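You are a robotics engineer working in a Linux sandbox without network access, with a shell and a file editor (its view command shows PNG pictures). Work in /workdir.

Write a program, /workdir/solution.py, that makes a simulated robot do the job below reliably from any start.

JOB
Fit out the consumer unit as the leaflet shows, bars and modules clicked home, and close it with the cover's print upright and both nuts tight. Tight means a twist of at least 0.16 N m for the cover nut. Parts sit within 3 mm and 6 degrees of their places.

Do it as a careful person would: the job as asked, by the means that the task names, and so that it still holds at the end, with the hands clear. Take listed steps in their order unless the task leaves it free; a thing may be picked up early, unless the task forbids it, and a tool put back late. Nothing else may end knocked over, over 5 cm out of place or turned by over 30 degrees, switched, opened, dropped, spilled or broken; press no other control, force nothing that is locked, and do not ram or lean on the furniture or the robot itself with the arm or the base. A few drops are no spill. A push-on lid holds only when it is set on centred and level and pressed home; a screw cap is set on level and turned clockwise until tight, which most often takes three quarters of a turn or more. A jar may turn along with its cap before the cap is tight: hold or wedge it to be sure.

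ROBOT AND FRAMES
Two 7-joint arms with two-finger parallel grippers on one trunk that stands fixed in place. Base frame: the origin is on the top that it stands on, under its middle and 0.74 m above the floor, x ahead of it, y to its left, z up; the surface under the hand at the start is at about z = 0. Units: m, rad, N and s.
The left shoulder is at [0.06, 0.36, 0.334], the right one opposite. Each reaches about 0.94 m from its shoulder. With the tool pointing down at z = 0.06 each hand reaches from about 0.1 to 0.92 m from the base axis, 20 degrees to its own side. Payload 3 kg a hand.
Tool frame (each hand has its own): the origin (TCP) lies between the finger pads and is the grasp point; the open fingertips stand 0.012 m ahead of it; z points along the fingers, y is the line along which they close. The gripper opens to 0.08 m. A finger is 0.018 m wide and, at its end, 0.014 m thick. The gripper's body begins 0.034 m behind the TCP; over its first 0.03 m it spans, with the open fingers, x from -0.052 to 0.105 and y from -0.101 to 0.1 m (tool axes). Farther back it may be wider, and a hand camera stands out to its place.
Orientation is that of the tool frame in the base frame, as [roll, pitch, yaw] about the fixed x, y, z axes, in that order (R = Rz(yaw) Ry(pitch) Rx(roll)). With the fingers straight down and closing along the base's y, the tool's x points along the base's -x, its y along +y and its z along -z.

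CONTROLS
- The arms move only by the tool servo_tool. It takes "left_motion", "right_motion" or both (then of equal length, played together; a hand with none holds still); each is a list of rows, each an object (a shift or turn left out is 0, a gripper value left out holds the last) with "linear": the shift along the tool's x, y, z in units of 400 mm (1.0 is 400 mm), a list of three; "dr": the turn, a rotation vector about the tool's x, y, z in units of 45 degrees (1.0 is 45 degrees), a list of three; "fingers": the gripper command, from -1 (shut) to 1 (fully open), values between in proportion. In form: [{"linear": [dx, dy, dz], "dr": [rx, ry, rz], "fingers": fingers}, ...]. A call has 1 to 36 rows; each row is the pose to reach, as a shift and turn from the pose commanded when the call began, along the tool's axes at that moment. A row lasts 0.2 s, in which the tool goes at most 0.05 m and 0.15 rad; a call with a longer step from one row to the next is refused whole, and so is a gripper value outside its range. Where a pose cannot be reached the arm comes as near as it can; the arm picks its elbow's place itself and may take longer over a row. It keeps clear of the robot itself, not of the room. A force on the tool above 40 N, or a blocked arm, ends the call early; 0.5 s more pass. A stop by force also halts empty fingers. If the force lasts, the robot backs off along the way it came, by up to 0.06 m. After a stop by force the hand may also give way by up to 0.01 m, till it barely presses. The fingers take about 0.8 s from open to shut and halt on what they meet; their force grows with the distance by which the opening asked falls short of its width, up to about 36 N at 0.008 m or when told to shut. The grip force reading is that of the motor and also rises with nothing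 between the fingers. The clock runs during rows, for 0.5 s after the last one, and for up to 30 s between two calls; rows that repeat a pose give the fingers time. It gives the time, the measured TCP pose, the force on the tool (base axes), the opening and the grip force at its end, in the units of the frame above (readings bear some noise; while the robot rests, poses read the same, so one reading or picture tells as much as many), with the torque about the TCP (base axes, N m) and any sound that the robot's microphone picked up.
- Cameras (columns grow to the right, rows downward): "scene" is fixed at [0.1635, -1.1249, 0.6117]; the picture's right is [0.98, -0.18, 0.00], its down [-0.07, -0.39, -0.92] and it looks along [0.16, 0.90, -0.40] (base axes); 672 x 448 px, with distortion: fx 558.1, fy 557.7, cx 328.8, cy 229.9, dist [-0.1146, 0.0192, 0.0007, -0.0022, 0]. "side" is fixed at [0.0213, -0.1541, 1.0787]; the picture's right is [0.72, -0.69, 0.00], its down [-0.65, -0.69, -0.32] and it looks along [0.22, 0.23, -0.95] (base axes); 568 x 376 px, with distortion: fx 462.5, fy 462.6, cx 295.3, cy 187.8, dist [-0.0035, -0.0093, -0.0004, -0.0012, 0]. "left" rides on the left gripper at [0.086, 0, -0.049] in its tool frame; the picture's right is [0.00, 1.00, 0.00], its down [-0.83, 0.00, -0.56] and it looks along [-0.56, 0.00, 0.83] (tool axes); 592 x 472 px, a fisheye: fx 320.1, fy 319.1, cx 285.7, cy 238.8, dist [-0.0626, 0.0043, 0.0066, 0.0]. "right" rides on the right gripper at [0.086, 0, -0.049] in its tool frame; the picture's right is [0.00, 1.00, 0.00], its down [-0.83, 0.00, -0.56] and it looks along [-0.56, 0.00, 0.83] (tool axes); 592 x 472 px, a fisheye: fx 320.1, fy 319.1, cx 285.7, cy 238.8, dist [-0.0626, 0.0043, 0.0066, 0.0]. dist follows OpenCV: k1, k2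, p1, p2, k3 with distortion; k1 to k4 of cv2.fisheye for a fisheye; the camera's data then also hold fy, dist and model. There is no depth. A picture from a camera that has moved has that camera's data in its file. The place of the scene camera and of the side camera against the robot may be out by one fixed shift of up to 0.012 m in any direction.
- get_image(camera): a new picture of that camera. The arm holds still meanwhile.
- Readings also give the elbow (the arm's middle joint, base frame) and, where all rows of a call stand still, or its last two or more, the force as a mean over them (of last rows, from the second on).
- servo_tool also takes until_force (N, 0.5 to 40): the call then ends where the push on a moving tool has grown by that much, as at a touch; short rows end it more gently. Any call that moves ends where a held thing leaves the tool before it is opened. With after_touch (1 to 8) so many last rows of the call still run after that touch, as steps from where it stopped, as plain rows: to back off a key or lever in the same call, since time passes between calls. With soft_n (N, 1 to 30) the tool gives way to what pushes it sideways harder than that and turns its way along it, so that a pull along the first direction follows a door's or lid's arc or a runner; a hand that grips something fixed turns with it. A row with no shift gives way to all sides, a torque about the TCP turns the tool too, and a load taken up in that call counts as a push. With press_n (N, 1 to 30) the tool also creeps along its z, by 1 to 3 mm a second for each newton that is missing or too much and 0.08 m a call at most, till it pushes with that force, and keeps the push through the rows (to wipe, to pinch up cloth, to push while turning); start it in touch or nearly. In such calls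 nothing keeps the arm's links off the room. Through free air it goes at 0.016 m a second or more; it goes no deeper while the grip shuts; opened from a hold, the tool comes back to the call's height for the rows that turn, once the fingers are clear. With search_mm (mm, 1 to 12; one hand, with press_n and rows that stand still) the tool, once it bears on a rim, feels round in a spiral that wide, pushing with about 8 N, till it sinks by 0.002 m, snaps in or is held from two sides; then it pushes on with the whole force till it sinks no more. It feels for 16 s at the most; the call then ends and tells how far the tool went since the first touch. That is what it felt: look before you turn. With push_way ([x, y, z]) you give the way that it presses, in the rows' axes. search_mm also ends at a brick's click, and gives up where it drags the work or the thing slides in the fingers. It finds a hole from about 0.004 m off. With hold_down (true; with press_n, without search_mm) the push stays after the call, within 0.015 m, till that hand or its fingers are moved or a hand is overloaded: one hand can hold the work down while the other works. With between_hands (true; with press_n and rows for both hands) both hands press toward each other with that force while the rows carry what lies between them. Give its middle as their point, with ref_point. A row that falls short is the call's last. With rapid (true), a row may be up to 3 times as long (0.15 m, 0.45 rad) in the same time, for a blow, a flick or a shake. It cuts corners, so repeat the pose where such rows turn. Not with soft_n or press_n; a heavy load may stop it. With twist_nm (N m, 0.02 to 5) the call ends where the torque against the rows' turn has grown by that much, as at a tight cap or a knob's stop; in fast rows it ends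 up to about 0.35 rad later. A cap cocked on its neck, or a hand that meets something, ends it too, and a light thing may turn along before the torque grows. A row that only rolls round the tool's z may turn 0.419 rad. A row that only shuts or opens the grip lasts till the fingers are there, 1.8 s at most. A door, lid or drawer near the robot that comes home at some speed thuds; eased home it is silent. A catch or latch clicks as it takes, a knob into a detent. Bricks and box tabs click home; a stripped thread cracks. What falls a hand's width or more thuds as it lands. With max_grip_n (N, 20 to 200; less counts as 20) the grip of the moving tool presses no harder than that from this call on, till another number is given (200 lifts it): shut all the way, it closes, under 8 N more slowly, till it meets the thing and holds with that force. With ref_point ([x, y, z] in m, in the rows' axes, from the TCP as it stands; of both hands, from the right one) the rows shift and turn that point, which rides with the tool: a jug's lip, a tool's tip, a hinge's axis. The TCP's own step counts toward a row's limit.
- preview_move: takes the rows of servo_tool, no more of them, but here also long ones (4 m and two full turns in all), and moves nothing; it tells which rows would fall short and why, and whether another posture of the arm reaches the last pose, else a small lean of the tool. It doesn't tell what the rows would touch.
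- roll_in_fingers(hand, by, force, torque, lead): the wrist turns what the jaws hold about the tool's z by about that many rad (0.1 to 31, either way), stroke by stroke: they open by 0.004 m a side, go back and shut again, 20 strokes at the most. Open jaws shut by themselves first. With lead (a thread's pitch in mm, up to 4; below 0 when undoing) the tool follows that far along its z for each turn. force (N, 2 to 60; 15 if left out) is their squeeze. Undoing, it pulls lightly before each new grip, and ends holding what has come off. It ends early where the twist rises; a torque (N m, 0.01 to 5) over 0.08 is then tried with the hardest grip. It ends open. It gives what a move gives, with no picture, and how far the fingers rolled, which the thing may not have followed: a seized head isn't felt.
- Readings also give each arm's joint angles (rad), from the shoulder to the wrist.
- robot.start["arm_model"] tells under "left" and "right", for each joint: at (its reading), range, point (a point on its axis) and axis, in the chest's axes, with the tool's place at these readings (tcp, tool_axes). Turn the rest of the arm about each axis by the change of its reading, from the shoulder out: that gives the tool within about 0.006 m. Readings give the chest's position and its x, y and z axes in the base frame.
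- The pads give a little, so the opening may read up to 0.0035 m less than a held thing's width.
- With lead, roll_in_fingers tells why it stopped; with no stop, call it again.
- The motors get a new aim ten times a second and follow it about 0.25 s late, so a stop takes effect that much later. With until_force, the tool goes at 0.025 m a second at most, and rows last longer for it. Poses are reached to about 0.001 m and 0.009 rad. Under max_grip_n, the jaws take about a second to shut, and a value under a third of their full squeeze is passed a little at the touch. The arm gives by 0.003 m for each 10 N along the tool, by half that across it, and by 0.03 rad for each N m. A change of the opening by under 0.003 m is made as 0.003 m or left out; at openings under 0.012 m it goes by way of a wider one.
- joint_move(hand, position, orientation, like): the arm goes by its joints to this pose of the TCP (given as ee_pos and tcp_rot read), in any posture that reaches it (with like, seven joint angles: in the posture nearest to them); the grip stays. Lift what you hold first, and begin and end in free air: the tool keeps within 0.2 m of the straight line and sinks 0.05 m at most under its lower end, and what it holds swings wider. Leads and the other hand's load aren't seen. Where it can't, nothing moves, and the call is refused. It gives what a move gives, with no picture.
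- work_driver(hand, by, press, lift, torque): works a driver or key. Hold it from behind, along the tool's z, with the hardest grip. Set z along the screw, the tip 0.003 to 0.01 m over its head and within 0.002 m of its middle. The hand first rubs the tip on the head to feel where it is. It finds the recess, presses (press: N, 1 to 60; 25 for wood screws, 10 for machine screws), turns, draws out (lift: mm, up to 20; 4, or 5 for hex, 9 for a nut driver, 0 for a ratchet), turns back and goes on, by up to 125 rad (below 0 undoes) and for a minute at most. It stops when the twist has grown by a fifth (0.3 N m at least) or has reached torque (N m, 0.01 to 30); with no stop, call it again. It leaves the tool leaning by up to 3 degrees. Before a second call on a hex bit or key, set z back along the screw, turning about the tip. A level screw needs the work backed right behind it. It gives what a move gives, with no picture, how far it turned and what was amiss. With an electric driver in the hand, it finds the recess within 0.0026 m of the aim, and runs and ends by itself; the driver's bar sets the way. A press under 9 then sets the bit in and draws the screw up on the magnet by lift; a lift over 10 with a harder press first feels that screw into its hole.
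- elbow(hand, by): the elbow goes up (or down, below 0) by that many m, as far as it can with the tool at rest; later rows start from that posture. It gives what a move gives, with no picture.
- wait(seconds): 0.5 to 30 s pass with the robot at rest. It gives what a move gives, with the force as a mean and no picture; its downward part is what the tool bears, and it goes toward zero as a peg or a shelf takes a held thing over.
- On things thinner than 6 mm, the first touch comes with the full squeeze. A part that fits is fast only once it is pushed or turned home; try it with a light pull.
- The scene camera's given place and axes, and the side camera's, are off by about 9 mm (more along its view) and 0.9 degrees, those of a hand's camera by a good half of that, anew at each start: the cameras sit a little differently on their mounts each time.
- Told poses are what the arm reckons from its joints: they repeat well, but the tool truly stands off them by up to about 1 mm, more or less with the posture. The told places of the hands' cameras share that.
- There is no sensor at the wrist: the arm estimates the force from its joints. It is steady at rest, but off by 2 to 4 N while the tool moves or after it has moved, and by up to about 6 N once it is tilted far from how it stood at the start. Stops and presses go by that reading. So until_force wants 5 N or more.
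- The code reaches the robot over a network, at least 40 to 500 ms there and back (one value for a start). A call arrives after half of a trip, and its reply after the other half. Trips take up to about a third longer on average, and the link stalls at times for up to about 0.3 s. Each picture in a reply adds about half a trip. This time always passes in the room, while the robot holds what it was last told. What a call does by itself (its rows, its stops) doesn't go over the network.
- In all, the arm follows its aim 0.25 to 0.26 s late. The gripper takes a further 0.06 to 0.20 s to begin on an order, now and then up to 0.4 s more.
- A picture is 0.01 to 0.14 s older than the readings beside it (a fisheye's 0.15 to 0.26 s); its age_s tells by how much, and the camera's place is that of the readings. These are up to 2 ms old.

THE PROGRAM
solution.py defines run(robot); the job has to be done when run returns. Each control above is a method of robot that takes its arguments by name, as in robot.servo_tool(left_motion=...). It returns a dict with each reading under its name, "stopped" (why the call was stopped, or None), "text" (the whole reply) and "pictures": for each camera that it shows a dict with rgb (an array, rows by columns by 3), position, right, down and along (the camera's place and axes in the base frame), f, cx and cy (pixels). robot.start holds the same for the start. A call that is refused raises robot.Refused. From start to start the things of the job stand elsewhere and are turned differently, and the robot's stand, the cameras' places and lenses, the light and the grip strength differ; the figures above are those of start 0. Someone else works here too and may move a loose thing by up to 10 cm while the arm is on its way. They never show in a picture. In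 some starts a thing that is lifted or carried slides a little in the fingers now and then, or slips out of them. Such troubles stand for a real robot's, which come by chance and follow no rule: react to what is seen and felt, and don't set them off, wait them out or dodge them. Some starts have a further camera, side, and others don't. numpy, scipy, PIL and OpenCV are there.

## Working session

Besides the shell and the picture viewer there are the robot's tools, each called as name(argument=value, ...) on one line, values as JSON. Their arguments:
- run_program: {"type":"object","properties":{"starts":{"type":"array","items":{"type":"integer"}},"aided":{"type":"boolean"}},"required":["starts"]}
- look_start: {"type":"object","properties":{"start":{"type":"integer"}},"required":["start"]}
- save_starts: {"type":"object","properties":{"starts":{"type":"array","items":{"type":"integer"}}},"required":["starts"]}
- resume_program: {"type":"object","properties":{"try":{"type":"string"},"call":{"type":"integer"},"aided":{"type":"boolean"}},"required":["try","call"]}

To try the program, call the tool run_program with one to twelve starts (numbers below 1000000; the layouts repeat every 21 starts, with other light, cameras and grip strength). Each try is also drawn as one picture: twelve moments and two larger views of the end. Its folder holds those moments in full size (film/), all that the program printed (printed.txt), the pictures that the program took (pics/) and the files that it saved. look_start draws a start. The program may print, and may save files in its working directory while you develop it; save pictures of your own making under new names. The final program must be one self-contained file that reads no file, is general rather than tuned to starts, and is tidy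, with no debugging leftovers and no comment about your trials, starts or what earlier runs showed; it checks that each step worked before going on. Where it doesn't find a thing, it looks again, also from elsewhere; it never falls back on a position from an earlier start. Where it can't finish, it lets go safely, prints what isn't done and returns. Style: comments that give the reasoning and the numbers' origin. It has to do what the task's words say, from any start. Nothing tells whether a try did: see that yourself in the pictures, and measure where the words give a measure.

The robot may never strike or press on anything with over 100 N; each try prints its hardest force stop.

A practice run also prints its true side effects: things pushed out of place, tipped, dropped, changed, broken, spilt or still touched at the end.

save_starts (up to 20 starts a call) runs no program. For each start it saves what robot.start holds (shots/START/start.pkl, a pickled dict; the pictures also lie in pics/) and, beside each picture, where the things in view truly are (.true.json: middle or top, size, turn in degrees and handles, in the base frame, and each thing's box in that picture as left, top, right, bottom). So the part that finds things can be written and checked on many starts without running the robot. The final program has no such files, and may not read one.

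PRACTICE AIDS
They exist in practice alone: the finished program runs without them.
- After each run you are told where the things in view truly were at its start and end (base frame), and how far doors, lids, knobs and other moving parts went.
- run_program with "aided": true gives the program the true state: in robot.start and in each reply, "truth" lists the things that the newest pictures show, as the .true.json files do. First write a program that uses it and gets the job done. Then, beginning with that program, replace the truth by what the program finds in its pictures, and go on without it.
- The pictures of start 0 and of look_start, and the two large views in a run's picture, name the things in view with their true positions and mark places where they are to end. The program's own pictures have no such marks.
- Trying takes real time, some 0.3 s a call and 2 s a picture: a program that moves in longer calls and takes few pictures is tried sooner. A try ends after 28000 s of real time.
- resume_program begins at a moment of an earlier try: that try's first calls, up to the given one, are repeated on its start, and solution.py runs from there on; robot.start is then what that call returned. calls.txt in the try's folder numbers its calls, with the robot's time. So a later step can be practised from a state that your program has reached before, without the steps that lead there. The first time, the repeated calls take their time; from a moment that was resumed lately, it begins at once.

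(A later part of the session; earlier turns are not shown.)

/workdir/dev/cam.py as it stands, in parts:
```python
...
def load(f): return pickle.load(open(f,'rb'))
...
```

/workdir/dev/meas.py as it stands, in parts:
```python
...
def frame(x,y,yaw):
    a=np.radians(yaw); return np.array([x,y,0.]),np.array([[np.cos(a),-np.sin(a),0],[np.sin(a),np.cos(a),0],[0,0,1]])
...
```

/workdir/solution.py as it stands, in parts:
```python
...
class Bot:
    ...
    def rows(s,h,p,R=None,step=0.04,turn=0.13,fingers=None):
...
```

View /workdir/view/a.png

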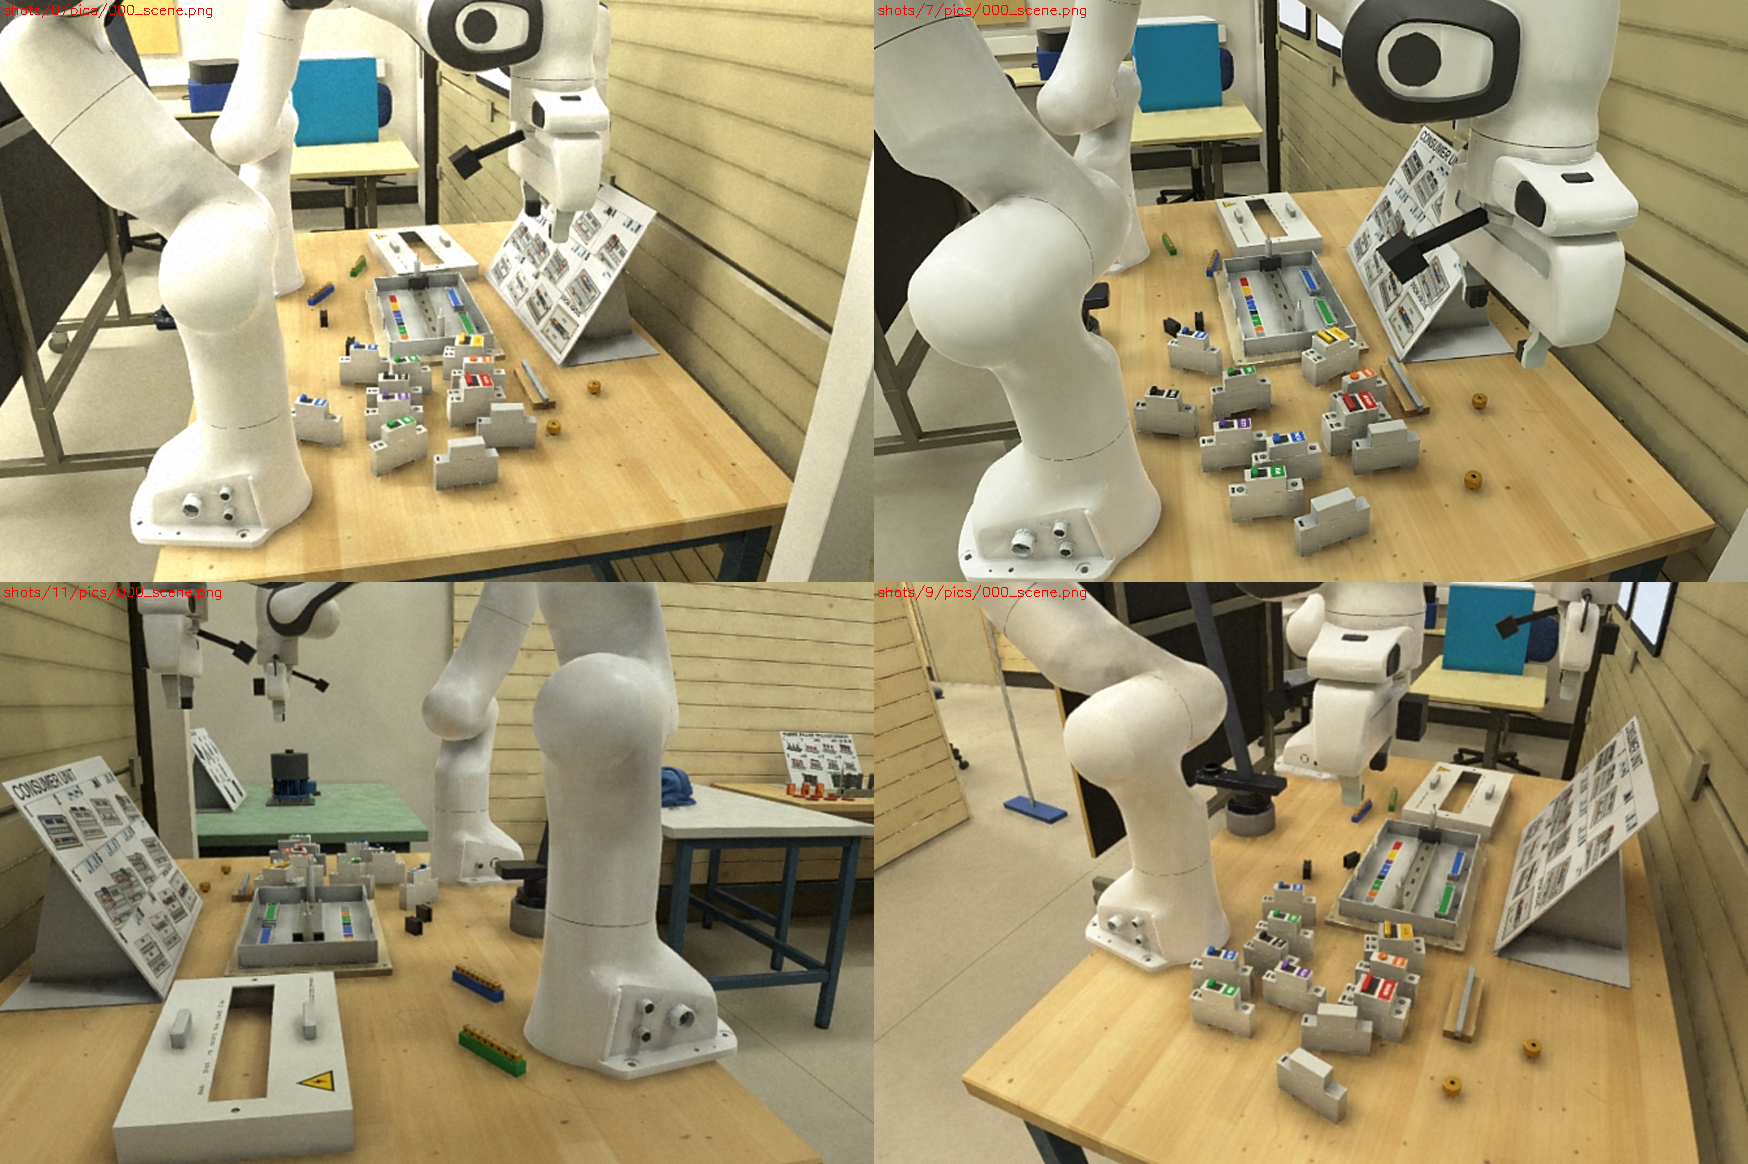

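```bash
mkdir -p /workdir/src; cd /workdir; cat > src/a_base.py <<'E'
import itertools

import cv2
import numpy as np
from scipy.ndimage import gaussian_filter1d
from scipy.optimize import least_squares
from scipy.spatial.transform import Rotation

MM = 0.001
DEG = np.pi / 180
UP = np.array([0.0, 0.0, 1.0])


class Trouble(Exception):
    """A step did not work; the caller may try it again another way."""


# ---------------------------------------------------------------- poses (4 x 4 matrices)

def turn(axis, angle):
    """Rotation matrices about x, y or z (0, 1, 2) for any array of angles."""
    angle = np.asarray(angle, float)
    i, j = (axis + 1) % 3, (axis + 2) % 3
    R = np.zeros(angle.shape + (3, 3))
    R[..., axis, axis] = 1
    R[..., i, i] = R[..., j, j] = np.cos(angle)
    R[..., j, i] = np.sin(angle)
    R[..., i, j] = -R[..., j, i]
    return R


def pose(p=(0, 0, 0), R=None):
    T = np.eye(4)
    T[:3, 3] = p
    if R is not None:
        T[:3, :3] = R
    return T


def flat(x, y, yaw, z=0.0):
    return pose((x, y, z), turn(2, yaw))


def twist(v):
    """The pose for a shift v[:3] and a rotation vector v[3:]."""
    return pose(v[:3], cv2.Rodrigues(np.array(v[3:6], float))[0])


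def untwist(T):
    return np.r_[T[:3, 3], Rotation.from_matrix(T[:3, :3]).as_rotvec()]


def inv(T):
    return pose(-T[:3, :3].T @ T[:3, 3], T[:3, :3].T)


def apply(T, points):
    return np.asarray(points) @ T[:3, :3].T + T[:3, 3]


def moved(T, shift):
    return pose(T[:3, 3] + shift, T[:3, :3])


def raised(T, dz):
    return moved(T, UP * dz)


def yaw_of(T):
    return np.arctan2(T[1, 0], T[0, 0])


def wrap(angle, period=2 * np.pi):
    return (angle + period / 2) % period - period / 2


def downward(yaw, lean=0.0):
    """Tool pointing down with its camera toward `yaw`; a positive lean lifts the camera's side."""
    return turn(2, yaw) @ turn(1, -lean) @ np.diag([1.0, -1.0, -1.0])
E
cat > src/b_kin.py <<'E'


# ---------------------------------------------------------------- kinematics and clearance

# Link lengths, as the distances between the axes in robot.start["arm_model"].
UPPER, FORE, CRANK, WRIST, REACH = 0.316, 0.384, 0.0825, 0.088, 0.2072

# Balls (x, y, z, radius in mm) that fill the right arm's links; the left arm is its mirror image.
BASE_BALLS = [(0, 0, -320, 82), (0, 0, -275, 72), (0, -85, -300, 80)] + [(0, 0, z, 60) for z in range(-235, -90, 35)]
SHOULDER_BALLS = [(0, -15, -95, 60), (0, -40, -50, 60), (0, -70, 0, 60), (0, 0, 0, 60), (0, 70, 0, 60)]
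UPPER_BALLS = [(0, 0, 70, 72), (0, 0, 130, 62), (0, 0, 185, 60), (0, 0, 235, 60), (40, 25, 275, 60),
               (82, 55, 316, 56), (82, -55, 316, 56)]
FORE_BALLS = [(0, 0, -330, 68), (0, 0, -270, 60), (0, 0, -220, 58), (0, 45, -170, 45), (0, 80, -120, 35),
              (0, 80, -65, 42), (0, 80, 0, 50), (0, 0, 0, 50)]
WRIST_BALLS = [(-45, -15, 0, 55), (-88, 0, -38, 47), (-88, 0, 15, 47)]
# The hand, in the tool frame: flange and its button, body, the box on -x, the camera on its stalk.
HAND_BALLS = ([(0, 0, -140, 46), (0, 0, -110, 42), (-42, -42, -125, 30)]
              + [(0, y, -75, 29) for y in range(-72, 73, 36)] + [(0, y, -51, 17) for y in range(-88, 89, 22)]
              + [(-37, y, z, 18) for y in (-8, 8) for z in (-56, -70)]
              + [(91, 0, -56, 19), (68, 0, -68, 10), (48, 0, -80, 10)])
SHUT = 0.0
OPEN = 0.08


def finger_balls(opening):
    """Each finger is 18 mm wide and 14 thick up to 6 mm behind the TCP, and spreads outward from there."""
    return [(x, side * (opening / MM / 2 + y), z, r) for side in (-1, 1) for x in (-2.5, 2.5)
            for y, z, r in ((7, 5.5, 7), (7, -2, 7.5), (11, -13, 8.5), (16, -26, 10))]


def balls(rows):
    return np.array(rows, float).reshape(-1, 4) * MM


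def carry_balls(R, origin, local):
    """Local balls riding on frames (R, origin) -> array [frame, ball, 4]."""
    centres = np.einsum('nij,kj->nki', R, local[:, :3]) + origin[:, None]
    return np.concatenate([centres, np.broadcast_to(local[:, 3:], centres.shape[:2] + (1,))], axis=2)


def ball_gap(a, b):
    """Smallest gap between two sets of balls, for each leading index."""
    apart = np.linalg.norm(a[..., :, None, :3] - b[..., None, :, :3], axis=-1)
    return (apart - a[..., :, None, 3] - b[..., None, :, 3]).min(axis=(-1, -2))


def box_gap(spheres, solids):
    """Smallest gap between balls and a list of boxes (pose of the middle, half sizes)."""
    gap = np.full(spheres.shape[:-2], 1.0)
    for T, half in solids:
        out = np.abs((spheres[..., :3] - T[:3, 3]) @ T[:3, :3]) - half
        apart = np.linalg.norm(np.maximum(out, 0), axis=-1) + np.minimum(out.max(axis=-1), 0)
        gap = np.minimum(gap, (apart - spheres[..., 3]).min(axis=-1))
    return gap


def solid(T, x0, x1, y0, y1, z0, z1):
    """A box given by its bounds in mm in the frame T."""
    low, high = np.array([x0, y0, z0]) * MM, np.array([x1, y1, z1]) * MM
    return T @ pose((low + high) / 2), (high - low) / 2


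class Chain:
    """One arm's geometry. The joints turn about z, y, z, y, z, y, z of the stretched, upright arm."""

    def __init__(self, start, side):
        model = start['arm_model'][side]
        self.limits = np.array(model['range'])
        self.shoulder = np.array(start['chest position']) + model['point'][0]
        self.mirror = np.array([1.0, 1.0 if side == 'right' else -1.0, 1.0])

    def frames(self, q):
        """Axes and origins of shoulder, upper arm, forearm, wrist and tool, before mirroring."""
        R1 = turn(2, q[:, 0])
        R3 = R1 @ turn(1, q[:, 1]) @ turn(2, q[:, 2])
        R4 = R3 @ turn(1, q[:, 3])
        R5 = R4 @ turn(2, q[:, 4])
        R6 = R5 @ turn(1, q[:, 5])
        wrist = R3 @ [CRANK, 0, UPPER] + R4 @ [-CRANK, 0, FORE]
        zero = np.zeros_like(wrist)
        return (R1, zero), (R3, zero), (R5, wrist), (R6, wrist), (R6 @ turn(2, q[:, 6]), wrist + R6 @ [-WRIST, 0, REACH])

    def tool(self, q):
        R, p = self.frames(np.array([q]))[-1]
        return pose(p[0] * self.mirror + self.shoulder, R[0] * np.outer(self.mirror, self.mirror))

    def body(self, q, extra):
        """Balls of trunk, upper arm, forearm, wrist and hand; `extra` are fingers and load in the tool frame."""
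        frames = self.frames(q)
        hand = np.r_[balls(HAND_BALLS), extra * np.r_[self.mirror, 1]]
        still = np.broadcast_to(np.eye(3), frames[0][0].shape), frames[0][1]
        local = [balls(b) for b in (BASE_BALLS, SHOULDER_BALLS, UPPER_BALLS, FORE_BALLS, WRIST_BALLS)] + [hand]
        parts = [carry_balls(*f, b) * np.r_[self.mirror, 1] + np.r_[self.shoulder, 0]
                 for f, b in zip((still,) + frames, local)]
        return [np.concatenate(parts[:2], axis=1)] + parts[2:]

    def postures(self, T, count=72):
        """All postures that reach T, in closed form, for `count` angles of the last joint."""
        R = T[:3, :3] * np.outer(self.mirror, self.mirror)
        hub = (T[:3, 3] - self.shoulder) * self.mirror - REACH * R[:, 2]
        q7 = np.arange(count) * 2 * np.pi / count - np.arctan2(hub @ R[:, 1], hub @ R[:, 0])
        R6 = R @ turn(2, -q7)
        v = np.einsum('nij,ni->nj', R6, hub + WRIST * R6[:, :, 0])
        a, b = np.hypot(CRANK, UPPER), np.hypot(CRANK, FORE)
        with np.errstate(invalid='ignore'):
            q4 = np.arctan2(CRANK, UPPER) + np.arctan2(CRANK, FORE) + np.arccos(((v * v).sum(1) - a * a - b * b) / (2 * a * b))
            v4 = turn(1, -q4) @ [CRANK, 0, UPPER] + [-CRANK, 0, FORE]
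            swing = np.arcsin(-v[:, 1] / v4[:, 0])
        found = []
        for q5 in (swing, np.pi - swing):
            q6 = np.arctan2(v4[:, 0] * np.cos(q5), v4[:, 2]) - np.arctan2(v[:, 0], v[:, 2])
            R3 = R6 @ turn(1, -q6) @ turn(2, -q5) @ turn(1, -q4)
            for s in (1, -1):
                found.append(np.c_[np.arctan2(s * R3[:, 1, 2], s * R3[:, 0, 2]), s * np.arccos(np.clip(R3[:, 2, 2], -1, 1)),
                                   np.arctan2(s * R3[:, 2, 1], -s * R3[:, 2, 0]), q4, q5, q6, q7])
        middle = self.limits.mean(axis=1)
        q = np.concatenate(found)
        q = wrap(q[np.isfinite(q).all(axis=1)] - middle) + middle
        return q[self.slack(q) > 0]

    def slack(self, q):
        """How far the joint nearest to its end is from it."""
        return np.minimum(q - self.limits[:, 0], self.limits[:, 1] - q).min(axis=-1)

    def own_gap(self, body):
        trunk, upper, fore, wrist, hand = body
        far = np.concatenate([fore[:, 3:], wrist, hand], axis=1)
        return np.minimum.reduce([ball_gap(far, trunk), ball_gap(far[:, 3:], upper[:, :4]),
                                  ball_gap(hand[:, 3:], fore[:, :6]) + 0.01])
E
cat > dev/t_kin.py <<'E'
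exec(open('src/a_base.py').read()+open('src/b_kin.py').read())
import pickle,time,re
np.set_printoptions(precision=3,suppress=True,linewidth=200)
for s in (0,3,7,12):
    st=pickle.load(open(f'shots/{s}/start.pkl','rb'))
    for h in('left','right'):
        c=Chain(st,h); q=np.array(st[h+'_joint angles']); T=c.tool(q)
        Tm=pose(st[h+'_ee_pos'],Rotation.from_euler('xyz',st[h+'_tcp_rot']).as_matrix())
        Q=c.postures(Tm)
        print(s,h,c.shoulder,untwist(inv(T)@Tm),len(Q),max(abs(untwist(inv(c.tool(x))@Tm)).max() for x in Q).round(6),np.abs(Q-q).max(1).min().round(3))
C={h:Chain(st,h) for h in('left','right')}
park=np.array([[-0.9,-0.686,0,2.58,0,1.25,-0.03]])
out=pickle.load(open('runs/008_start0/prev.pkl','rb'))
t0=time.time(); R=[]
for h,o,t in out:
    s,n,x,y,z,yaw=o; T=pose((x,y,z),turn(2,np.radians(yaw+(180 if h=='right' else 0)))@np.diag([-1,1,-1]))
    c=C[h]; Q=c.postures(T); ex=balls(finger_balls(0.08))
    ok='every' in t or 'another posture' in t
    if len(Q)==0: R.append((ok,-1,-1,h,o)); continue
    b=c.body(Q,ex); other=np.concatenate(C['left' if h=='right' else 'right'].body(park,ex),1)
    g1=c.own_gap(b); g2=ball_gap(np.concatenate(b[2:],1),other); k=np.minimum(g1,g2).argmax()
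    R.append((ok,g1[k],g2[k],h,o))
print(time.time()-t0,len(out))
g=lambda r:min(r[1],r[2])
print('ok',np.sort([g(r) for r in R if r[0]])[:40]); print('no',np.sort([g(r) for r in R if not r[0]])[::-1][:60])
E
python3 dev/t_kin.py
```

```text
0 left [0.06  0.36  0.334] [-0.     0.001 -0.    -0.001  0.    -0.001] 35 0.0 0.091
0 right [ 0.06  -0.36   0.334] [ 0.     0.     0.    -0.001 -0.    -0.001] 47 0.0 0.002
3 left [0.06  0.36  0.334] [-0.    -0.    -0.     0.002  0.     0.001] 26 0.0 0.126
3 right [ 0.06  -0.36   0.334] [ 0.     0.001  0.     0.     0.001 -0.001] 41 0.0 0.012
7 left [0.06  0.36  0.334] [ 0.    -0.001  0.    -0.001  0.002  0.001] 29 0.0 0.085
7 right [ 0.06  -0.36   0.334] [ 0.    -0.    -0.001 -0.001 -0.     0.002] 41 0.0 0.008
12 left [0.06  0.36  0.334] [ 0.    -0.001 -0.    -0.    -0.001  0.001] 32 0.0 0.075
12 right [ 0.06  -0.36   0.334] [ 0.    -0.     0.    -0.001  0.002  0.003] 43 0.0 0.051
2.7452828884124756 414
ok [0.001 0.013 0.017 0.023 0.025 0.028 0.029 0.032 0.034 0.037 0.039 0.039 0.04  0.04  0.042 0.043 0.044 0.044 0.046 0.046 0.048 0.049 0.049 0.049 0.05  0.05  0.051 0.051 0.051 0.051 0.053 0.054 0.054
 0.054 0.054 0.054 0.055 0.055 0.055 0.058]
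no [ 0.034  0.031  0.031  0.028  0.027  0.027  0.027  0.025  0.021  0.019  0.019  0.019  0.016  0.015  0.011  0.011  0.01   0.009  0.009  0.009  0.008  0.008  0.006  0.006  0.006  0.005  0.004  0.004
  0.004  0.003  0.003  0.003  0.002  0.001 -0.001 -0.002 -0.002 -0.004 -0.004 -0.005 -0.006 -0.008 -0.009 -0.009 -0.01  -0.011 -0.011 -0.011 -0.015 -0.016 -0.016 -0.017 -0.018 -0.019 -0.028 -0.028
 -0.029 -0.029 -0.035 -0.036]
```

```bash
cd /workdir; cat > dev/e5.py <<'E'
import pickle,re
np.set_printoptions(precision=3,suppress=True,linewidth=200)
def run(robot):
    C={h:Chain(robot.start,h) for h in('left','right')}; st={'r':robot.start}
    def cur(h): r=st['r']; return pose(r[h+'_ee_pos'],Rotation.from_euler('xyz',r[h+'_tcp_rot']).as_matrix())
    def jm(h,T):
        Q=C[h].postures(T); q=Q[(abs(Q[:,2])+abs(Q[:,4])).argmin()]
        st['r']=robot.joint_move(hand=h,position=T[:3,3].tolist(),orientation=Rotation.from_matrix(T[:3,:3]).as_euler('xyz').tolist(),like=q.tolist())
    def prev(h,Ts):
        T0=cur(h); rows=[]
        for T in Ts:
            v=untwist(inv(T0)@T); rows.append({'linear':(v[:3]/0.4).tolist(),'dr':(v[3:]/(np.pi/4)).tolist()})
        return robot.preview_move(**{h+'_motion':rows})['text']
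    out=[]; B=np.array([0.06,-0.36,0])
    jm('left',pose((0.27,0.63,0.38),downward(230*DEG)))
    for az in(0,45,-45):
        u=np.array([np.cos(az*DEG),np.sin(az*DEG),0])
        for cam,leans in((180,(30,45,60)),(135,(45,))):
            for lean in leans:
                R=turn(2,az*DEG)@downward(np.pi,lean*DEG)@turn(2,(cam-180)*DEG)
                jm('right',pose(B+u*0.30+UP*0.16,R))
                for z in(0.02,0.06):
                    t=prev('right',[pose(B+u*0.28+UP*z,R),pose(B+u*0.04+UP*z,R)])
                    out.append(('right',az,cam,lean,z,R,t)); m=re.search(r'row 2: (.*?); short by ([\d.]+) m and ([\d.]+)',t)
                    print('own',az,cam,lean,z,(m[1][:40],round(0.04+float(m[2]),3),m[3]) if m else t)
    jm('right',pose((0.0,-0.8,0.38),downward(90*DEG)))
    for az in(80,45,10):
        u=np.array([np.cos(az*DEG),np.sin(az*DEG),0])
        for cam,lean in((-90,0),(-90,30),(-90,50),(90,0),(90,-20)):
            R=downward(cam*DEG,lean*DEG)
            jm('left',pose((0.3,-0.1,0.2),R))
            for z in(0.02,0.06):
                t=prev('left',[pose(B+u*0.24+UP*z,R),pose(B+u*0.04+UP*z,R)])
                out.append(('left',az,cam,lean,z,R,t)); m=re.search(r'row 2: (.*?); short by ([\d.]+) m and ([\d.]+)',t)
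                print('other',az,cam,lean,z,(m[1][:40],round(0.04+float(m[2]),3),m[3]) if m else t)
    pickle.dump(out,open('prev.pkl','wb'))
E
cat src/a_base.py src/b_kin.py dev/e5.py > solution.py
```

```text
(no output)
```

run_program(starts=[0], aided=true)

```text
start 0: the program ran to its end; ended at 96 s after 83 calls; force stops 0; side effects: none; picture: runs/009_start0/film.png
truly, at the start (base frame, m): cable inlet middle [0.166, 0.137, 0.012], turned -92.0 degrees; cable inlet middle [0.208, 0.014, 0.012], turned -101.0 degrees; comb busbar middle [0.485, -0.17, 0.015], turned -90.0 degrees; consumer unit cover middle [0.396, 0.43, 0.028], turned -83.0 degrees; neutral bar middle [0.164, 0.264, 0.011], turned -122.0 degrees; earth bar middle [0.252, 0.406, 0.011], turned -110.0 degrees; red main switch middle [0.376, -0.231, 0.037], turned -92.0 degrees; yellow trip switch middle [0.394, -0.103, 0.037], turned -107.0 degrees; purple marked breaker middle [0.251, -0.254, 0.037], turned -94.0 degrees; blue marked breaker middle [0.224, -0.096, 0.037], turned -100.0 degrees; blue marked breaker middle [0.137, -0.246, 0.037], turned -113.0 degrees; black marked breaker middle [0.259, -0.199, 0.037], turned -97.0 degrees; green marked breaker middle [0.25, -0.321, 0.037], turned -65.0 degrees; green marked breaker middle [0.282, -0.149, 0.037], turned -80.0 degrees; stair timer module middle [0.393, -0.168, 0.035], turned -98.0 degrees; blank module middle [0.402, -0.306, 0.033], turned -99.0 degrees
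truly, at the end (base frame, m): cable inlet middle [0.166, 0.137, 0.012], turned -92.0 degrees; cable inlet middle [0.208, 0.014, 0.012], turned -101.0 degrees; comb busbar middle [0.485, -0.17, 0.015], turned -90.0 degrees; consumer unit cover middle [0.396, 0.43, 0.028], turned -83.0 degrees; neutral bar middle [0.164, 0.264, 0.011], turned -122.0 degrees; earth bar middle [0.252, 0.406, 0.011], turned -110.0 degrees; red main switch middle [0.376, -0.231, 0.037], turned -92.0 degrees; yellow trip switch middle [0.394, -0.103, 0.037], turned -107.0 degrees; purple marked breaker middle [0.251, -0.254, 0.037], turned -94.0 degrees; blue marked breaker middle [0.224, -0.096, 0.037], turned -100.0 degrees; blue marked breaker middle [0.137, -0.246, 0.037], turned -113.0 degrees; black marked breaker middle [0.259, -0.199, 0.037], turned -97.0 degrees; green marked breaker middle [0.25, -0.321, 0.037], turned -65.0 degrees; green marked breaker middle [0.282, -0.149, 0.037], turned -80.0 degrees; stair timer module middle [0.393, -0.168, 0.035], turned -98.0 degrees; blank module middle [0.402, -0.306, 0.033], turned -99.0 degrees
bot's body", 0.166, '0.0')
other 80 -90 30 0.06 ("the arm would meet the robot's body", 0.163, '0.0')
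other 80 -90 50 0.02 left hand would fall short: row 1, 2 (row 1: joint 6, 7 at its end (1 is at the shoulder); short by 0.214 m and 0.0 rad; no clear posture reaches the last pose from here)
other 80 -90 50 0.06 left hand would fall short: row 1, 2 (row 1: joint 6, 7 at its end (1 is at the shoulder); short by 0.185 m and 0.017 rad; no clear posture reaches the last pose from here)
other 80 90 0 0.02 ("the arm would meet the robot's body", 0.158, '0.0')
other 80 90 0 0.06 ("the arm would meet the robot's body", 0.157, '0.0')
other 80 90 -20 0.02 ("the arm would meet the robot's body", 0.139, '0.0')
other 80 90 -20 0.06 ("the arm would meet the robot's body", 0.139, '0.0')
other 45 -90 0 0.02 ("the arm would meet the robot's body", 0.179, '0.0')
other 45 -90 0 0.06 ("the arm would meet the robot's body", 0.176, '0.0')
other 45 -90 30 0.02 ("the arm would meet the robot's body", 0.151, '0.0')
other 45 -90 30 0.06 ("the arm would meet the robot's body", 0.151, '0.0')
other 45 -90 50 0.02 left hand would fall short: row 1, 2 (row 1: joint 6, 7 at its end (1 is at the shoulder); short by 0.14 m and 0.0 rad; no clear posture reaches the last pose from here)
other 45 -90 50 0.06 left hand would fall short: row 1, 2 (row 1: joint 6, 7 at its end (1 is at the shoulder); short by 0.103 m and 0.0 rad; no clear posture reaches the last pose from here)
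other 45 90 0 0.02 ("the arm would meet the robot's body", 0.17, '0.0')
other 45 90 0 0.06 ("the arm would meet the robot's body", 0.17, '0.0')
other 45 90 -20 0.02 ("the arm would meet the robot's body", 0.15, '0.0')
other 45 90 -20 0.06 ("the arm would meet the robot's body", 0.149, '0.0')
other 10 -90 0 0.02 ("the arm would meet the robot's body", 0.205, '0.0')
other 10 -90 0 0.06 ("the arm would meet the robot's body", 0.206, '0.0')
other 10 -90 30 0.02 ("the arm would meet the robot's body", 0.199, '0.0')
other 10 -90 30 0.06 ("the arm would meet the robot's body", 0.199, '0.0')
other 10 -90 50 0.02 ("the arm would meet the robot's body", 0.19, '0.0')
other 10 -90 50 0.06 ("the arm would meet the robot's body", 0.19, '0.0')
other 10 90 0 0.02 ("the arm would meet the robot's body", 0.206, '0.0')
other 10 90 0 0.06 ("the arm would meet the robot's body", 0.206, '0.0')
other 10 90 -20 0.02 ("the arm would meet the robot's body", 0.201, '0.0')
other 10 90 -20 0.06 ("the arm would meet the robot's body", 0.201, '0.0')
```

```bash
cd /workdir; cat > dev/t2.py <<'E'
exec(open('src/a_base.py').read()+open('src/b_kin.py').read())
import pickle,re
np.set_printoptions(precision=3,suppress=True,linewidth=200)
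st=pickle.load(open('shots/0/start.pkl','rb')); C={h:Chain(st,h) for h in('left','right')}
B=np.array([0.06,-0.36,0]); ex=balls(finger_balls(0.08))
trunk=C['right'].body(np.array([[-1.5,0,0,2,0,1,0.]]),ex)[0]
for h,az,cam,lean,z,R,t in pickle.load(open('runs/009_start0/prev.pkl','rb')):
    m=re.search(r'row 2: (.*?); short by ([\d.]+) m and ([\d.]+)',t)
    if not m: print(h,az,cam,lean,z,t[28:120]); continue
    d=0.04+float(m[2]); u=np.array([np.cos(az*DEG),np.sin(az*DEG),0]); T=pose(B+u*d+UP*z,R)
    hb=np.r_[balls(HAND_BALLS),ex]; H=carry_balls(R[None],T[None,:3,3],hb)[0]
    rad=np.hypot(*(H[:,:2]-B[:2]).T)-H[:,3]; k=rad.argmin(); k2=rad[:len(HAND_BALLS)].argmin()
    print(h,az,cam,lean,z,m[1][:36],round(d,3),m[3],'| nearest',round(rad[k],3),(hb[k]*1000).round(),'z',H[k,2].round(3),'| body',rad[k2].round(3),(hb[k2]*1000).round())
E
python3 dev/t2.py
```

```text
right 0 180 30 0.02 joint 4 at its end (1 is at the shou 0.166 0.0 | nearest 0.096 [ 91.   0. -56.  19.] z 0.114 | body 0.096 [ 91.   0. -56.  19.]
right 0 180 30 0.06 the arm would meet the robot's body 0.16 0.0 | nearest 0.09 [ 91.   0. -56.  19.] z 0.154 | body 0.09 [ 91.   0. -56.  19.]
right 0 180 45 0.02 the arm would meet the robot's body 0.134 0.0 | nearest 0.09 [ 91.   0. -56.  19.] z 0.124 | body 0.09 [ 91.   0. -56.  19.]
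right 0 180 45 0.06 joint 4 at its end (1 is at the shou 0.119 0.0 | nearest 0.075 [ 91.   0. -56.  19.] z 0.164 | body 0.075 [ 91.   0. -56.  19.]
right 0 180 60 0.02 the arm would meet the robot's body 0.107 0.0 | nearest 0.091 [ 91.   0. -56.  19.] z 0.127 | body 0.091 [ 91.   0. -56.  19.]
right 0 180 60 0.06 the arm would meet the robot's body 0.111 0.0 | nearest 0.095 [ 91.   0. -56.  19.] z 0.167 | body 0.095 [ 91.   0. -56.  19.]
right 0 135 45 0.02 the arm would meet the robot's body 0.137 0.0 | nearest 0.106 [ 2. 47.  6.  7.] z 0.041 | body 0.126 [  0.  88. -51.  17.]
right 0 135 45 0.06 the arm would meet the robot's body 0.137 0.0 | nearest 0.106 [ 2. 47.  6.  7.] z 0.081 | body 0.126 [  0.  88. -51.  17.]
right 45 180 30 0.02 joint 4 at its end (1 is at the shou 0.166 0.0 | nearest 0.096 [ 91.   0. -56.  19.] z 0.114 | body 0.096 [ 91.   0. -56.  19.]
right 45 180 30 0.06 joint 4 at its end (1 is at the shou 0.18 0.0 | nearest 0.11 [ 91.   0. -56.  19.] z 0.154 | body 0.11 [ 91.   0. -56.  19.]
right 45 180 45 0.02 the arm would meet the robot's body 0.137 0.0 | nearest 0.093 [ 91.   0. -56.  19.] z 0.124 | body 0.093 [ 91.   0. -56.  19.]
right 45 180 45 0.06 joint 4 at its end (1 is at the shou 0.119 0.0 | nearest 0.075 [ 91.   0. -56.  19.] z 0.164 | body 0.075 [ 91.   0. -56.  19.]
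right 45 180 60 0.02 the arm would meet the robot's body 0.111 0.0 | nearest 0.095 [ 91.   0. -56.  19.] z 0.127 | body 0.095 [ 91.   0. -56.  19.]
right 45 180 60 0.06 the arm would meet the robot's body 0.112 0.0 | nearest 0.096 [ 91.   0. -56.  19.] z 0.167 | body 0.096 [ 91.   0. -56.  19.]
right 45 135 45 0.02 the arm would meet the robot's body 0.14 0.0 | nearest 0.109 [ 2. 47.  6.  7.] z 0.041 | body 0.129 [  0.  88. -51.  17.]
right 45 135 45 0.06 the arm would meet the robot's body 0.14 0.0 | nearest 0.109 [ 2. 47.  6.  7.] z 0.081 | body 0.129 [  0.  88. -51.  17.]
right -45 180 30 0.02 joint 4 at its end (1 is at the shou 0.166 0.0 | nearest 0.096 [ 91.   0. -56.  19.] z 0.114 | body 0.096 [ 91.   0. -56.  19.]
right -45 180 30 0.06 the arm would meet the robot's body 0.154 0.0 | nearest 0.084 [ 91.   0. -56.  19.] z 0.154 | body 0.084 [ 91.   0. -56.  19.]
right -45 180 45 0.02 the arm would meet the robot's body 0.128 0.0 | nearest 0.084 [ 91.   0. -56.  19.] z 0.124 | body 0.084 [ 91.   0. -56.  19.]
right -45 180 45 0.06 joint 4 at its end (1 is at the shou 0.119 0.0 | nearest 0.075 [ 91.   0. -56.  19.] z 0.164 | body 0.075 [ 91.   0. -56.  19.]
right -45 180 60 0.02 the arm would meet the robot's body 0.101 0.0 | nearest 0.085 [ 91.   0. -56.  19.] z 0.127 | body 0.085 [ 91.   0. -56.  19.]
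right -45 180 60 0.06 the arm would meet the robot's body 0.105 0.0 | nearest 0.089 [ 91.   0. -56.  19.] z 0.167 | body 0.089 [ 91.   0. -56.  19.]
right -45 135 45 0.02 the arm would meet the robot's body 0.133 0.0 | nearest 0.102 [ 2. 47.  6.  7.] z 0.041 | body 0.123 [  0.  88. -51.  17.]
right -45 135 45 0.06 the arm would meet the robot's body 0.133 0.0 | nearest 0.102 [ 2. 47.  6.  7.] z 0.081 | body 0.123 [  0.  88. -51.  17.]
left 80 -90 0 0.02 the arm would meet the robot's body 0.214 0.0 | nearest 0.106 [ 91.   0. -56.  19.] z 0.076 | body 0.106 [ 91.   0. -56.  19.]
left 80 -90 0 0.06 the arm would meet the robot's body 0.214 0.0 | nearest 0.106 [ 91.   0. -56.  19.] z 0.116 | body 0.106 [ 91.   0. -56.  19.]
left 80 -90 30 0.02 the arm would meet the robot's body 0.166 0.0 | nearest 0.097 [ 91.   0. -56.  19.] z 0.114 | body 0.097 [ 91.   0. -56.  19.]
left 80 -90 30 0.06 the arm would meet the robot's body 0.163 0.0 | nearest 0.094 [ 91.   0. -56.  19.] z 0.154 | body 0.094 [ 91.   0. -56.  19.]
left 80 -90 50 0.02 row 1, 2 (row 1: joint 6, 7 at its end (1 is at the shoulder); short by 0.214 m and 0.0 rad;
left 80 -90 50 0.06 row 1, 2 (row 1: joint 6, 7 at its end (1 is at the shoulder); short by 0.185 m and 0.017 ra
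left 80 90 0 0.02 the arm would meet the robot's body 0.158 0.0 | nearest 0.085 [ -42.  -42. -125.   30.] z 0.145 | body 0.085 [ -42.  -42. -125.   30.]
left 80 90 0 0.06 the arm would meet the robot's body 0.157 0.0 | nearest 0.084 [ -42.  -42. -125.   30.] z 0.185 | body 0.084 [ -42.  -42. -125.   30.]
left 80 90 -20 0.02 the arm would meet the robot's body 0.139 0.0 | nearest 0.104 [-37.  -8. -56.  18.] z 0.085 | body 0.104 [-37.  -8. -56.  18.]
left 80 90 -20 0.06 the arm would meet the robot's body 0.139 0.0 | nearest 0.104 [-37.  -8. -56.  18.] z 0.125 | body 0.104 [-37.  -8. -56.  18.]
left 45 -90 0 0.02 the arm would meet the robot's body 0.179 0.0 | nearest 0.109 [  0.  72. -75.  29.] z 0.095 | body 0.109 [  0.  72. -75.  29.]
left 45 -90 0 0.06 the arm would meet the robot's body 0.176 0.0 | nearest 0.106 [  0.  72. -75.  29.] z 0.135 | body 0.106 [  0.  72. -75.  29.]
left 45 -90 30 0.02 the arm would meet the robot's body 0.151 0.0 | nearest 0.102 [ 91.   0. -56.  19.] z 0.114 | body 0.102 [ 91.   0. -56.  19.]
left 45 -90 30 0.06 the arm would meet the robot's body 0.151 0.0 | nearest 0.102 [ 91.   0. -56.  19.] z 0.154 | body 0.102 [ 91.   0. -56.  19.]
left 45 -90 50 0.02 row 1, 2 (row 1: joint 6, 7 at its end (1 is at the shoulder); short by 0.14 m and 0.0 rad; 
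left 45 -90 50 0.06 row 1, 2 (row 1: joint 6, 7 at its end (1 is at the shoulder); short by 0.103 m and 0.0 rad;
left 45 90 0 0.02 the arm would meet the robot's body 0.17 0.0 | nearest 0.081 [ -42.  -42. -125.   30.] z 0.145 | body 0.081 [ -42.  -42. -125.   30.]
left 45 90 0 0.06 the arm would meet the robot's body 0.17 0.0 | nearest 0.081 [ -42.  -42. -125.   30.] z 0.185 | body 0.081 [ -42.  -42. -125.   30.]
left 45 90 -20 0.02 the arm would meet the robot's body 0.15 0.0 | nearest 0.097 [ -42.  -42. -125.   30.] z 0.152 | body 0.097 [ -42.  -42. -125.   30.]
left 45 90 -20 0.06 the arm would meet the robot's body 0.149 0.0 | nearest 0.096 [ -42.  -42. -125.   30.] z 0.192 | body 0.096 [ -42.  -42. -125.   30.]
left 10 -90 0 0.02 the arm would meet the robot's body 0.205 0.0 | nearest 0.102 [  0.  88. -51.  17.] z 0.071 | body 0.102 [  0.  88. -51.  17.]
left 10 -90 0 0.06 the arm would meet the robot's body 0.206 0.0 | nearest 0.103 [  0.  88. -51.  17.] z 0.111 | body 0.103 [  0.  88. -51.  17.]
left 10 -90 30 0.02 the arm would meet the robot's body 0.199 0.0 | nearest 0.107 [  0.  88. -51.  17.] z 0.064 | body 0.107 [  0.  88. -51.  17.]
left 10 -90 30 0.06 the arm would meet the robot's body 0.199 0.0 | nearest 0.107 [  0.  88. -51.  17.] z 0.104 | body 0.107 [  0.  88. -51.  17.]
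left 10 -90 50 0.02 the arm would meet the robot's body 0.19 0.0 | nearest 0.106 [  0.  88. -51.  17.] z 0.053 | body 0.106 [  0.  88. -51.  17.]
left 10 -90 50 0.06 the arm would meet the robot's body 0.19 0.0 | nearest 0.106 [  0.  88. -51.  17.] z 0.093 | body 0.106 [  0.  88. -51.  17.]
left 10 90 0 0.02 the arm would meet the robot's body 0.206 0.0 | nearest 0.103 [  0. -88. -51.  17.] z 0.071 | body 0.103 [  0. -88. -51.  17.]
left 10 90 0 0.06 the arm would meet the robot's body 0.206 0.0 | nearest 0.103 [  0. -88. -51.  17.] z 0.111 | body 0.103 [  0. -88. -51.  17.]
left 10 90 -20 0.02 the arm would meet the robot's body 0.201 0.0 | nearest 0.105 [  0. -88. -51.  17.] z 0.068 | body 0.105 [  0. -88. -51.  17.]
left 10 90 -20 0.06 the arm would meet the robot's body 0.201 0.0 | nearest 0.105 [  0. -88. -51.  17.] z 0.108 | body 0.105 [  0. -88. -51.  17.]
```

```bash
cd /workdir; python3 - <<'E'
s=open('src/b_kin.py').read()
s=s.replace("BASE_BALLS = [(0, 0, -320, 82), (0, 0, -275, 72), (0, -85, -300, 80)] + [(0, 0, z, 60) for z in range(-235, -90, 35)]",
"BASE_BALLS = [(0, -85, -300, 80)] + [(0, 0, z, 82 if z < -240 else 64) for z in range(-320, -90, 35)]")
open('src/b_kin.py','w').write(s)
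E
cat > dev/t3.py <<'E'
exec(open('src/a_base.py').read()+open('src/b_kin.py').read())
import pickle,re,time
np.set_printoptions(precision=3,suppress=True,linewidth=200)
st=pickle.load(open('shots/0/start.pkl','rb')); C={h:Chain(st,h) for h in('left','right')}
LAY=pickle.load(open('dev/lay.pkl','rb'))
def boxes(t):
    T=flat(*t['centre'][:2],t['yaw']*DEG); n=t['name']; w=t['size'][0]*500
    if 'cover' in n: return [solid(T,-145,145,-90,90,0,38),solid(T,-26,26,54,66,38,56),solid(T,-26,26,-66,-54,38,56)]
    if n.endswith(' bar'): return [solid(T,-43,43,-7,7,0,22)]
    if 'inlet' in n: return [solid(T,-16,16,-7,7,0,24)]
    if 'comb' in n: return [solid(T,-62,62,-12,12,0,26)]
    return [solid(T,-w,w,-41,41,0,45),solid(T,-w,w,-22,22,45,73)]
order=['neutral','earth','cable','red','yellow','purple','blue','black','green','stair','blank','comb','cover']
rank=lambda t:[i for i,k in enumerate(order) if k in t['name']][0]
park=np.array([[-1.4,-0.5,0,2.4,0,1.25,0]])
OTHER={h:np.concatenate(C['left' if h=='right' else 'right'].body(park,balls([])),1) for h in C}
def feasible(h,T,w,sol):
    ex=balls(finger_balls(w)); H=carry_balls(T[None,:3,:3],T[None,:3,3],np.r_[balls(HAND_BALLS),ex])
    if box_gap(H,sol)[0]<0.003: return None
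    c=C[h]; Q=c.postures(T,36); Q=Q[c.slack(Q)>0.05]
    if not len(Q): return None
    b=c.body(Q,ex); g=np.minimum(c.own_gap(b),ball_gap(np.concatenate(b[2:],1),OTHER[h]))
    ok=(g>0.027)&(box_gap(np.concatenate(b[1:4],1),sol)>0.01)
    if not ok.any(): return None
    return (abs(Q[ok,4])+abs(Q[ok,2])).min()
for s in range(20):
    L=LAY[s]; uy=[t for t in L if 'comb' in t['name']][0]['centre'][1]+0.27; U=flat(0.36,uy,-np.pi/2)
    fixed=[solid(np.eye(4),-500,1000,-1000,1000,-100,0),solid(U,-145,145,-90,90,0,45),solid(U,128,140,-6,6,0,92),solid(U,-140,-128,-6,6,0,92),solid(np.eye(4),-150,100,-65,65,0,170)]
    line=[]
    for t in sorted(L,key=rank):
        n=t['name']; r=rank(t)
        if r>10 or r==2: continue
        sol=fixed+[b for u in L if u is not t and rank(u)>=r for b in boxes(u)]
        P=flat(*t['centre'][:2],t['yaw']*DEG); cands=[]
        if r<2:
            for mis in(0,15,-15,30,-30,45,-45,55,-55):
                for fl in(0,180):
                    for lean in(0,15,-15,30,45,60):
                        for off in(0,15,-15,30,-30):
                            a=abs(mis)*DEG; w=(20*np.sin(a)+16)/np.cos(a)*MM
                            cands.append((abs(mis)+abs(lean)*0.5+abs(off)*0.7,f'm{mis}l{lean}o{off}',pose((off*MM,0,0.027),downward((fl+mis)*DEG,lean*DEG)),w))
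        else:
            for fl in(0,180):
                for lean in(0,15,-15,30):
                    cands.append((abs(lean)*0.5,f'N{lean}',pose((0,0,0.06),downward(fl*DEG,lean*DEG)),0.056))
                for lean in(0,15,-15,30,40,50,60):
                    for off in(0,15,-15):
                        cands.append((50+abs(lean)*0.5+abs(off)*0.3,f'S{lean}o{off}',pose((0,off*MM,0.06),downward((fl+90)*DEG,lean*DEG)),0.028))
        cands.sort(key=lambda c:c[0]); own='left' if r<2 else 'right'; res=[]
        for h in(own,'left' if own=='right' else 'right'):
            best=None
            for cost,tag,G,w in cands:
                if best and cost>best[0]: break
                f=feasible(h,P@G,w,sol)
                if f is not None and(best is None or cost+15*f<best[0]): best=(cost+15*f,tag,f)
            res.append(f'{best[1]}~{best[2]:.1f}' if best else '-')
            if best and best[0]<10: break
        d=np.hypot(t['centre'][0]-0.06,abs(t['centre'][1])-0.36)
        if len(res)>1: line.append(f'{n[:4]}({d:.3f}) '+'|'.join(res))
    print(s,'; '.join(line),flush=True)
E
time python3 dev/t3.py
```

```text
0 neut(0.142) m30l45o0~1.2|m30l-15o30~0.9; eart(0.197) m-15l30o0~0.8|m30l-15o-30~2.1; purp(0.218) N0~3.1|N0~0.0; blue(0.138) -|-; blac(0.256) N15~2.1|N0~0.0; gree(0.194) S40o0~0.7|S0o15~0.6
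1 neut(0.161) m0l45o0~0.2|m0l0o15~0.0; eart(0.162) m-30l30o0~2.7|m55l-15o30~0.3; purp(0.171) S50o0~0.4|S-15o0~0.9; blue(0.263) N30~0.9|N0~0.0; blue(0.179) S40o0~0.3|S30o0~0.6; blac(0.170) N15~2.8|N15~0.1
2 neut(0.195) m0l0o0~2.3|m0l0o0~0.0; eart(0.159) m15l45o0~0.9|m30l-15o0~0.3; purp(0.171) N0~3.2|N0~0.0; blue(0.257) N30~0.8|N0~0.0; blue(0.162) S40o0~0.6|S40o0~0.7; blac(0.234) N15~1.9|N0~0.6; gree(0.237) N15~2.0|N30~0.7; gree(0.191) N-15~2.7|N15~0.1
3 neut(0.200) m0l30o0~1.0|m0l0o0~0.0; eart(0.165) m-30l45o0~0.3|-; purp(0.228) N15~2.2|N0~0.6; blue(0.153) N-15~3.1|N-15~0.2; blac(0.224) N0~3.1|N0~0.0; gree(0.229) N-15~2.3|N-15~1.7; gree(0.252) N30~0.9|N0~0.0
4 neut(0.241) m0l15o0~1.0|m0l0o0~0.0; eart(0.127) -|-; purp(0.190) S40o-15~0.6|S40o-15~0.7; blue(0.170) N30~3.6|N30~1.5; blue(0.189) S40o-15~0.6|-; blac(0.229) N15~2.2|N15~0.1; gree(0.273) N-15~0.4|-; gree(0.253) N30~0.6|N0~0.0; blan(0.283) N-15~1.3|N30~0.1
5 neut(0.272) m-15l0o0~1.3|m0l0o-15~0.0; eart(0.196) m0l0o0~2.3|m0l0o0~0.0; purp(0.223) N15~2.5|-; blue(0.203) N0~3.1|N0~0.0; blue(0.252) N15~2.0|-; blac(0.188) N30~2.9|N30~0.5; gree(0.207) S40o0~0.9|-; gree(0.200) N30~2.7|S30o0~0.5
6 neut(0.194) m0l15o0~2.4|m0l0o-15~1.6; eart(0.151) m-30l45o-30~0.2|-; purp(0.248) N-15~2.5|N0~0.0; blue(0.151) S-15o15~2.8|N30~0.9; blac(0.237) N15~2.4|N0~0.0; gree(0.221) N15~2.2|N15~0.6; gree(0.297) N15~0.9|N0~0.0; blan(0.250) N30~1.2|N0~0.0
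7 neut(0.223) m0l0o0~2.0|m0l0o0~0.0; eart(0.114) -|-; purp(0.174) S40o-15~0.5|S30o0~0.6; blue(0.299) N-15~0.2|N-15~0.6; blue(0.225) N-15~2.3|N15~0.1; blac(0.158) N-15~3.2|N-15~0.3; gree(0.195) S40o0~0.4|-; gree(0.245) N30~1.3|N0~0.0
8 neut(0.273) m0l-15o0~0.2|m0l0o0~0.0; eart(0.154) m0l45o0~0.2|m0l0o15~0.0; purp(0.172) S40o0~0.7|S40o0~0.7; blue(0.227) N-15~2.6|N0~0.0; blue(0.245) N-15~1.8|N30~0.7; blac(0.154) N-15~3.0|N-15~0.2; gree(0.229) N30~0.9|-; gree(0.171) S50o0~0.6|N30~0.9
9 neut(0.266) m0l15o0~0.6|m0l0o0~0.0; eart(0.240) m0l-15o0~0.8|m0l0o0~0.0; purp(0.232) N15~1.9|N30~0.7; blue(0.164) S50o0~0.5|S-15o0~0.4; blue(0.146) S-15o15~2.8|-; blac(0.170) S40o0~0.4|-; gree(0.206) N30~2.3|-; gree(0.163) S40o0~0.2|S30o15~0.6
10 neut(0.178) m30l0o0~2.5|m30l0o0~0.0; eart(0.201) m-30l0o30~2.3|m-30l0o30~0.6; purp(0.189) N0~3.1|N0~0.0; blue(0.291) N15~0.6|N0~0.0; blue(0.218) N0~3.1|N0~0.6; blac(0.288) N15~0.6|N0~0.0; gree(0.233) N30~0.9|S30o0~0.5; gree(0.245) N-15~2.1|N0~0.0
11 neut(0.167) m0l45o0~0.2|m0l0o0~0.0; eart(0.122) m30l60o30~0.4|m30l60o30~1.0; purp(0.183) S40o15~0.6|S30o15~0.5; blue(0.235) N-15~2.3|N0~0.0; blue(0.212) N15~2.4|N15~1.3; blac(0.172) S40o0~0.7|S-15o0~0.9; gree(0.267) N30~0.7|N0~0.0
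12 neut(0.203) m15l15o0~2.2|m15l15o0~1.4; eart(0.123) -|-; purp(0.176) N0~3.2|N0~0.0; blue(0.225) N30~1.8|N0~0.0; blac(0.238) N0~3.0|N0~0.0; gree(0.199) N-15~2.6|S30o0~0.6; gree(0.290) N-15~0.9|N0~0.0
13 neut(0.175) m0l30o0~2.6|m0l-15o15~0.1; eart(0.229) m0l-15o-15~1.1|m15l45o15~1.8; purp(0.214) N0~3.1|N0~0.0; blue(0.159) S50o0~0.3|S-15o15~0.4; blac(0.264) N30~1.0|N0~0.0; gree(0.272) N15~1.2|N-15~0.2; gree(0.318) S0o15~0.0|S0o15~0.0; blan(0.268) N0~2.5|N0~0.0
14 neut(0.283) m0l15o0~2.8|m0l15o0~0.1; eart(0.160) m30l45o0~0.3|m0l0o30~0.0; purp(0.225) N0~3.1|-; blue(0.252) N15~2.4|N0~0.0; blue(0.254) N30~1.3|-; blac(0.220) N15~2.1|N30~0.2; gree(0.255) N30~0.9|-; gree(0.182) N15~2.7|N15~0.0
15 neut(0.198) m0l0o0~2.3|m0l0o0~0.0; eart(0.178) m-30l60o0~0.4|m55l45o15~0.8; purp(0.161) S0o0~3.2|N30~1.4; blue(0.289) N-15~0.9|N0~0.0; blue(0.159) S50o0~0.3|S30o15~0.6; blac(0.253) N30~1.3|N0~0.0; gree(0.289) N15~1.1|N30~0.2; gree(0.261) N-15~2.5|N0~0.0
16 neut(0.262) m0l0o0~1.6|m0l0o0~0.0; eart(0.142) m-15l60o-15~0.2|-; purp(0.182) N0~3.1|N0~0.0; blue(0.269) N-15~1.0|N0~0.0; blue(0.224) N15~2.0|N-15~0.8; blac(0.268) N0~2.5|N0~0.0; gree(0.237) N15~2.1|-; gree(0.221) N-15~2.5|N0~0.6
17 neut(0.188) m0l0o15~2.3|m0l0o15~0.0; eart(0.137) -|-; purp(0.234) N30~0.6|N0~0.0; blue(0.203) N15~2.6|N0~0.6; blac(0.241) N0~3.0|N0~0.0; gree(0.223) N15~2.3|N15~0.1
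18 neut(0.228) m0l0o0~2.0|m0l0o0~0.0; eart(0.166) m0l60o0~0.7|m0l-15o30~0.2; purp(0.216) N15~2.2|N15~0.1; blue(0.238) N30~1.2|N0~0.0; blue(0.162) S40o0~0.7|S40o0~0.7; blac(0.247) N-15~2.1|N0~0.0; gree(0.213) N15~2.0|-; gree(0.248) N-15~1.8|N0~0.0
19 neut(0.227) m0l30o0~0.6|m0l0o0~0.0; eart(0.158) m0l-15o30~2.5|m0l-15o30~0.3; purp(0.210) N15~2.3|N15~0.0; blue(0.277) N15~0.3|N0~0.0; blue(0.225) N15~2.2|N15~0.1; blac(0.177) N-15~2.8|N15~0.1; gree(0.255) N30~1.3|N30~0.2; gree(0.270) N30~1.2|N0~0.0
real	0m48.282s
user	0m48.004s
sys	0m0.372s
```

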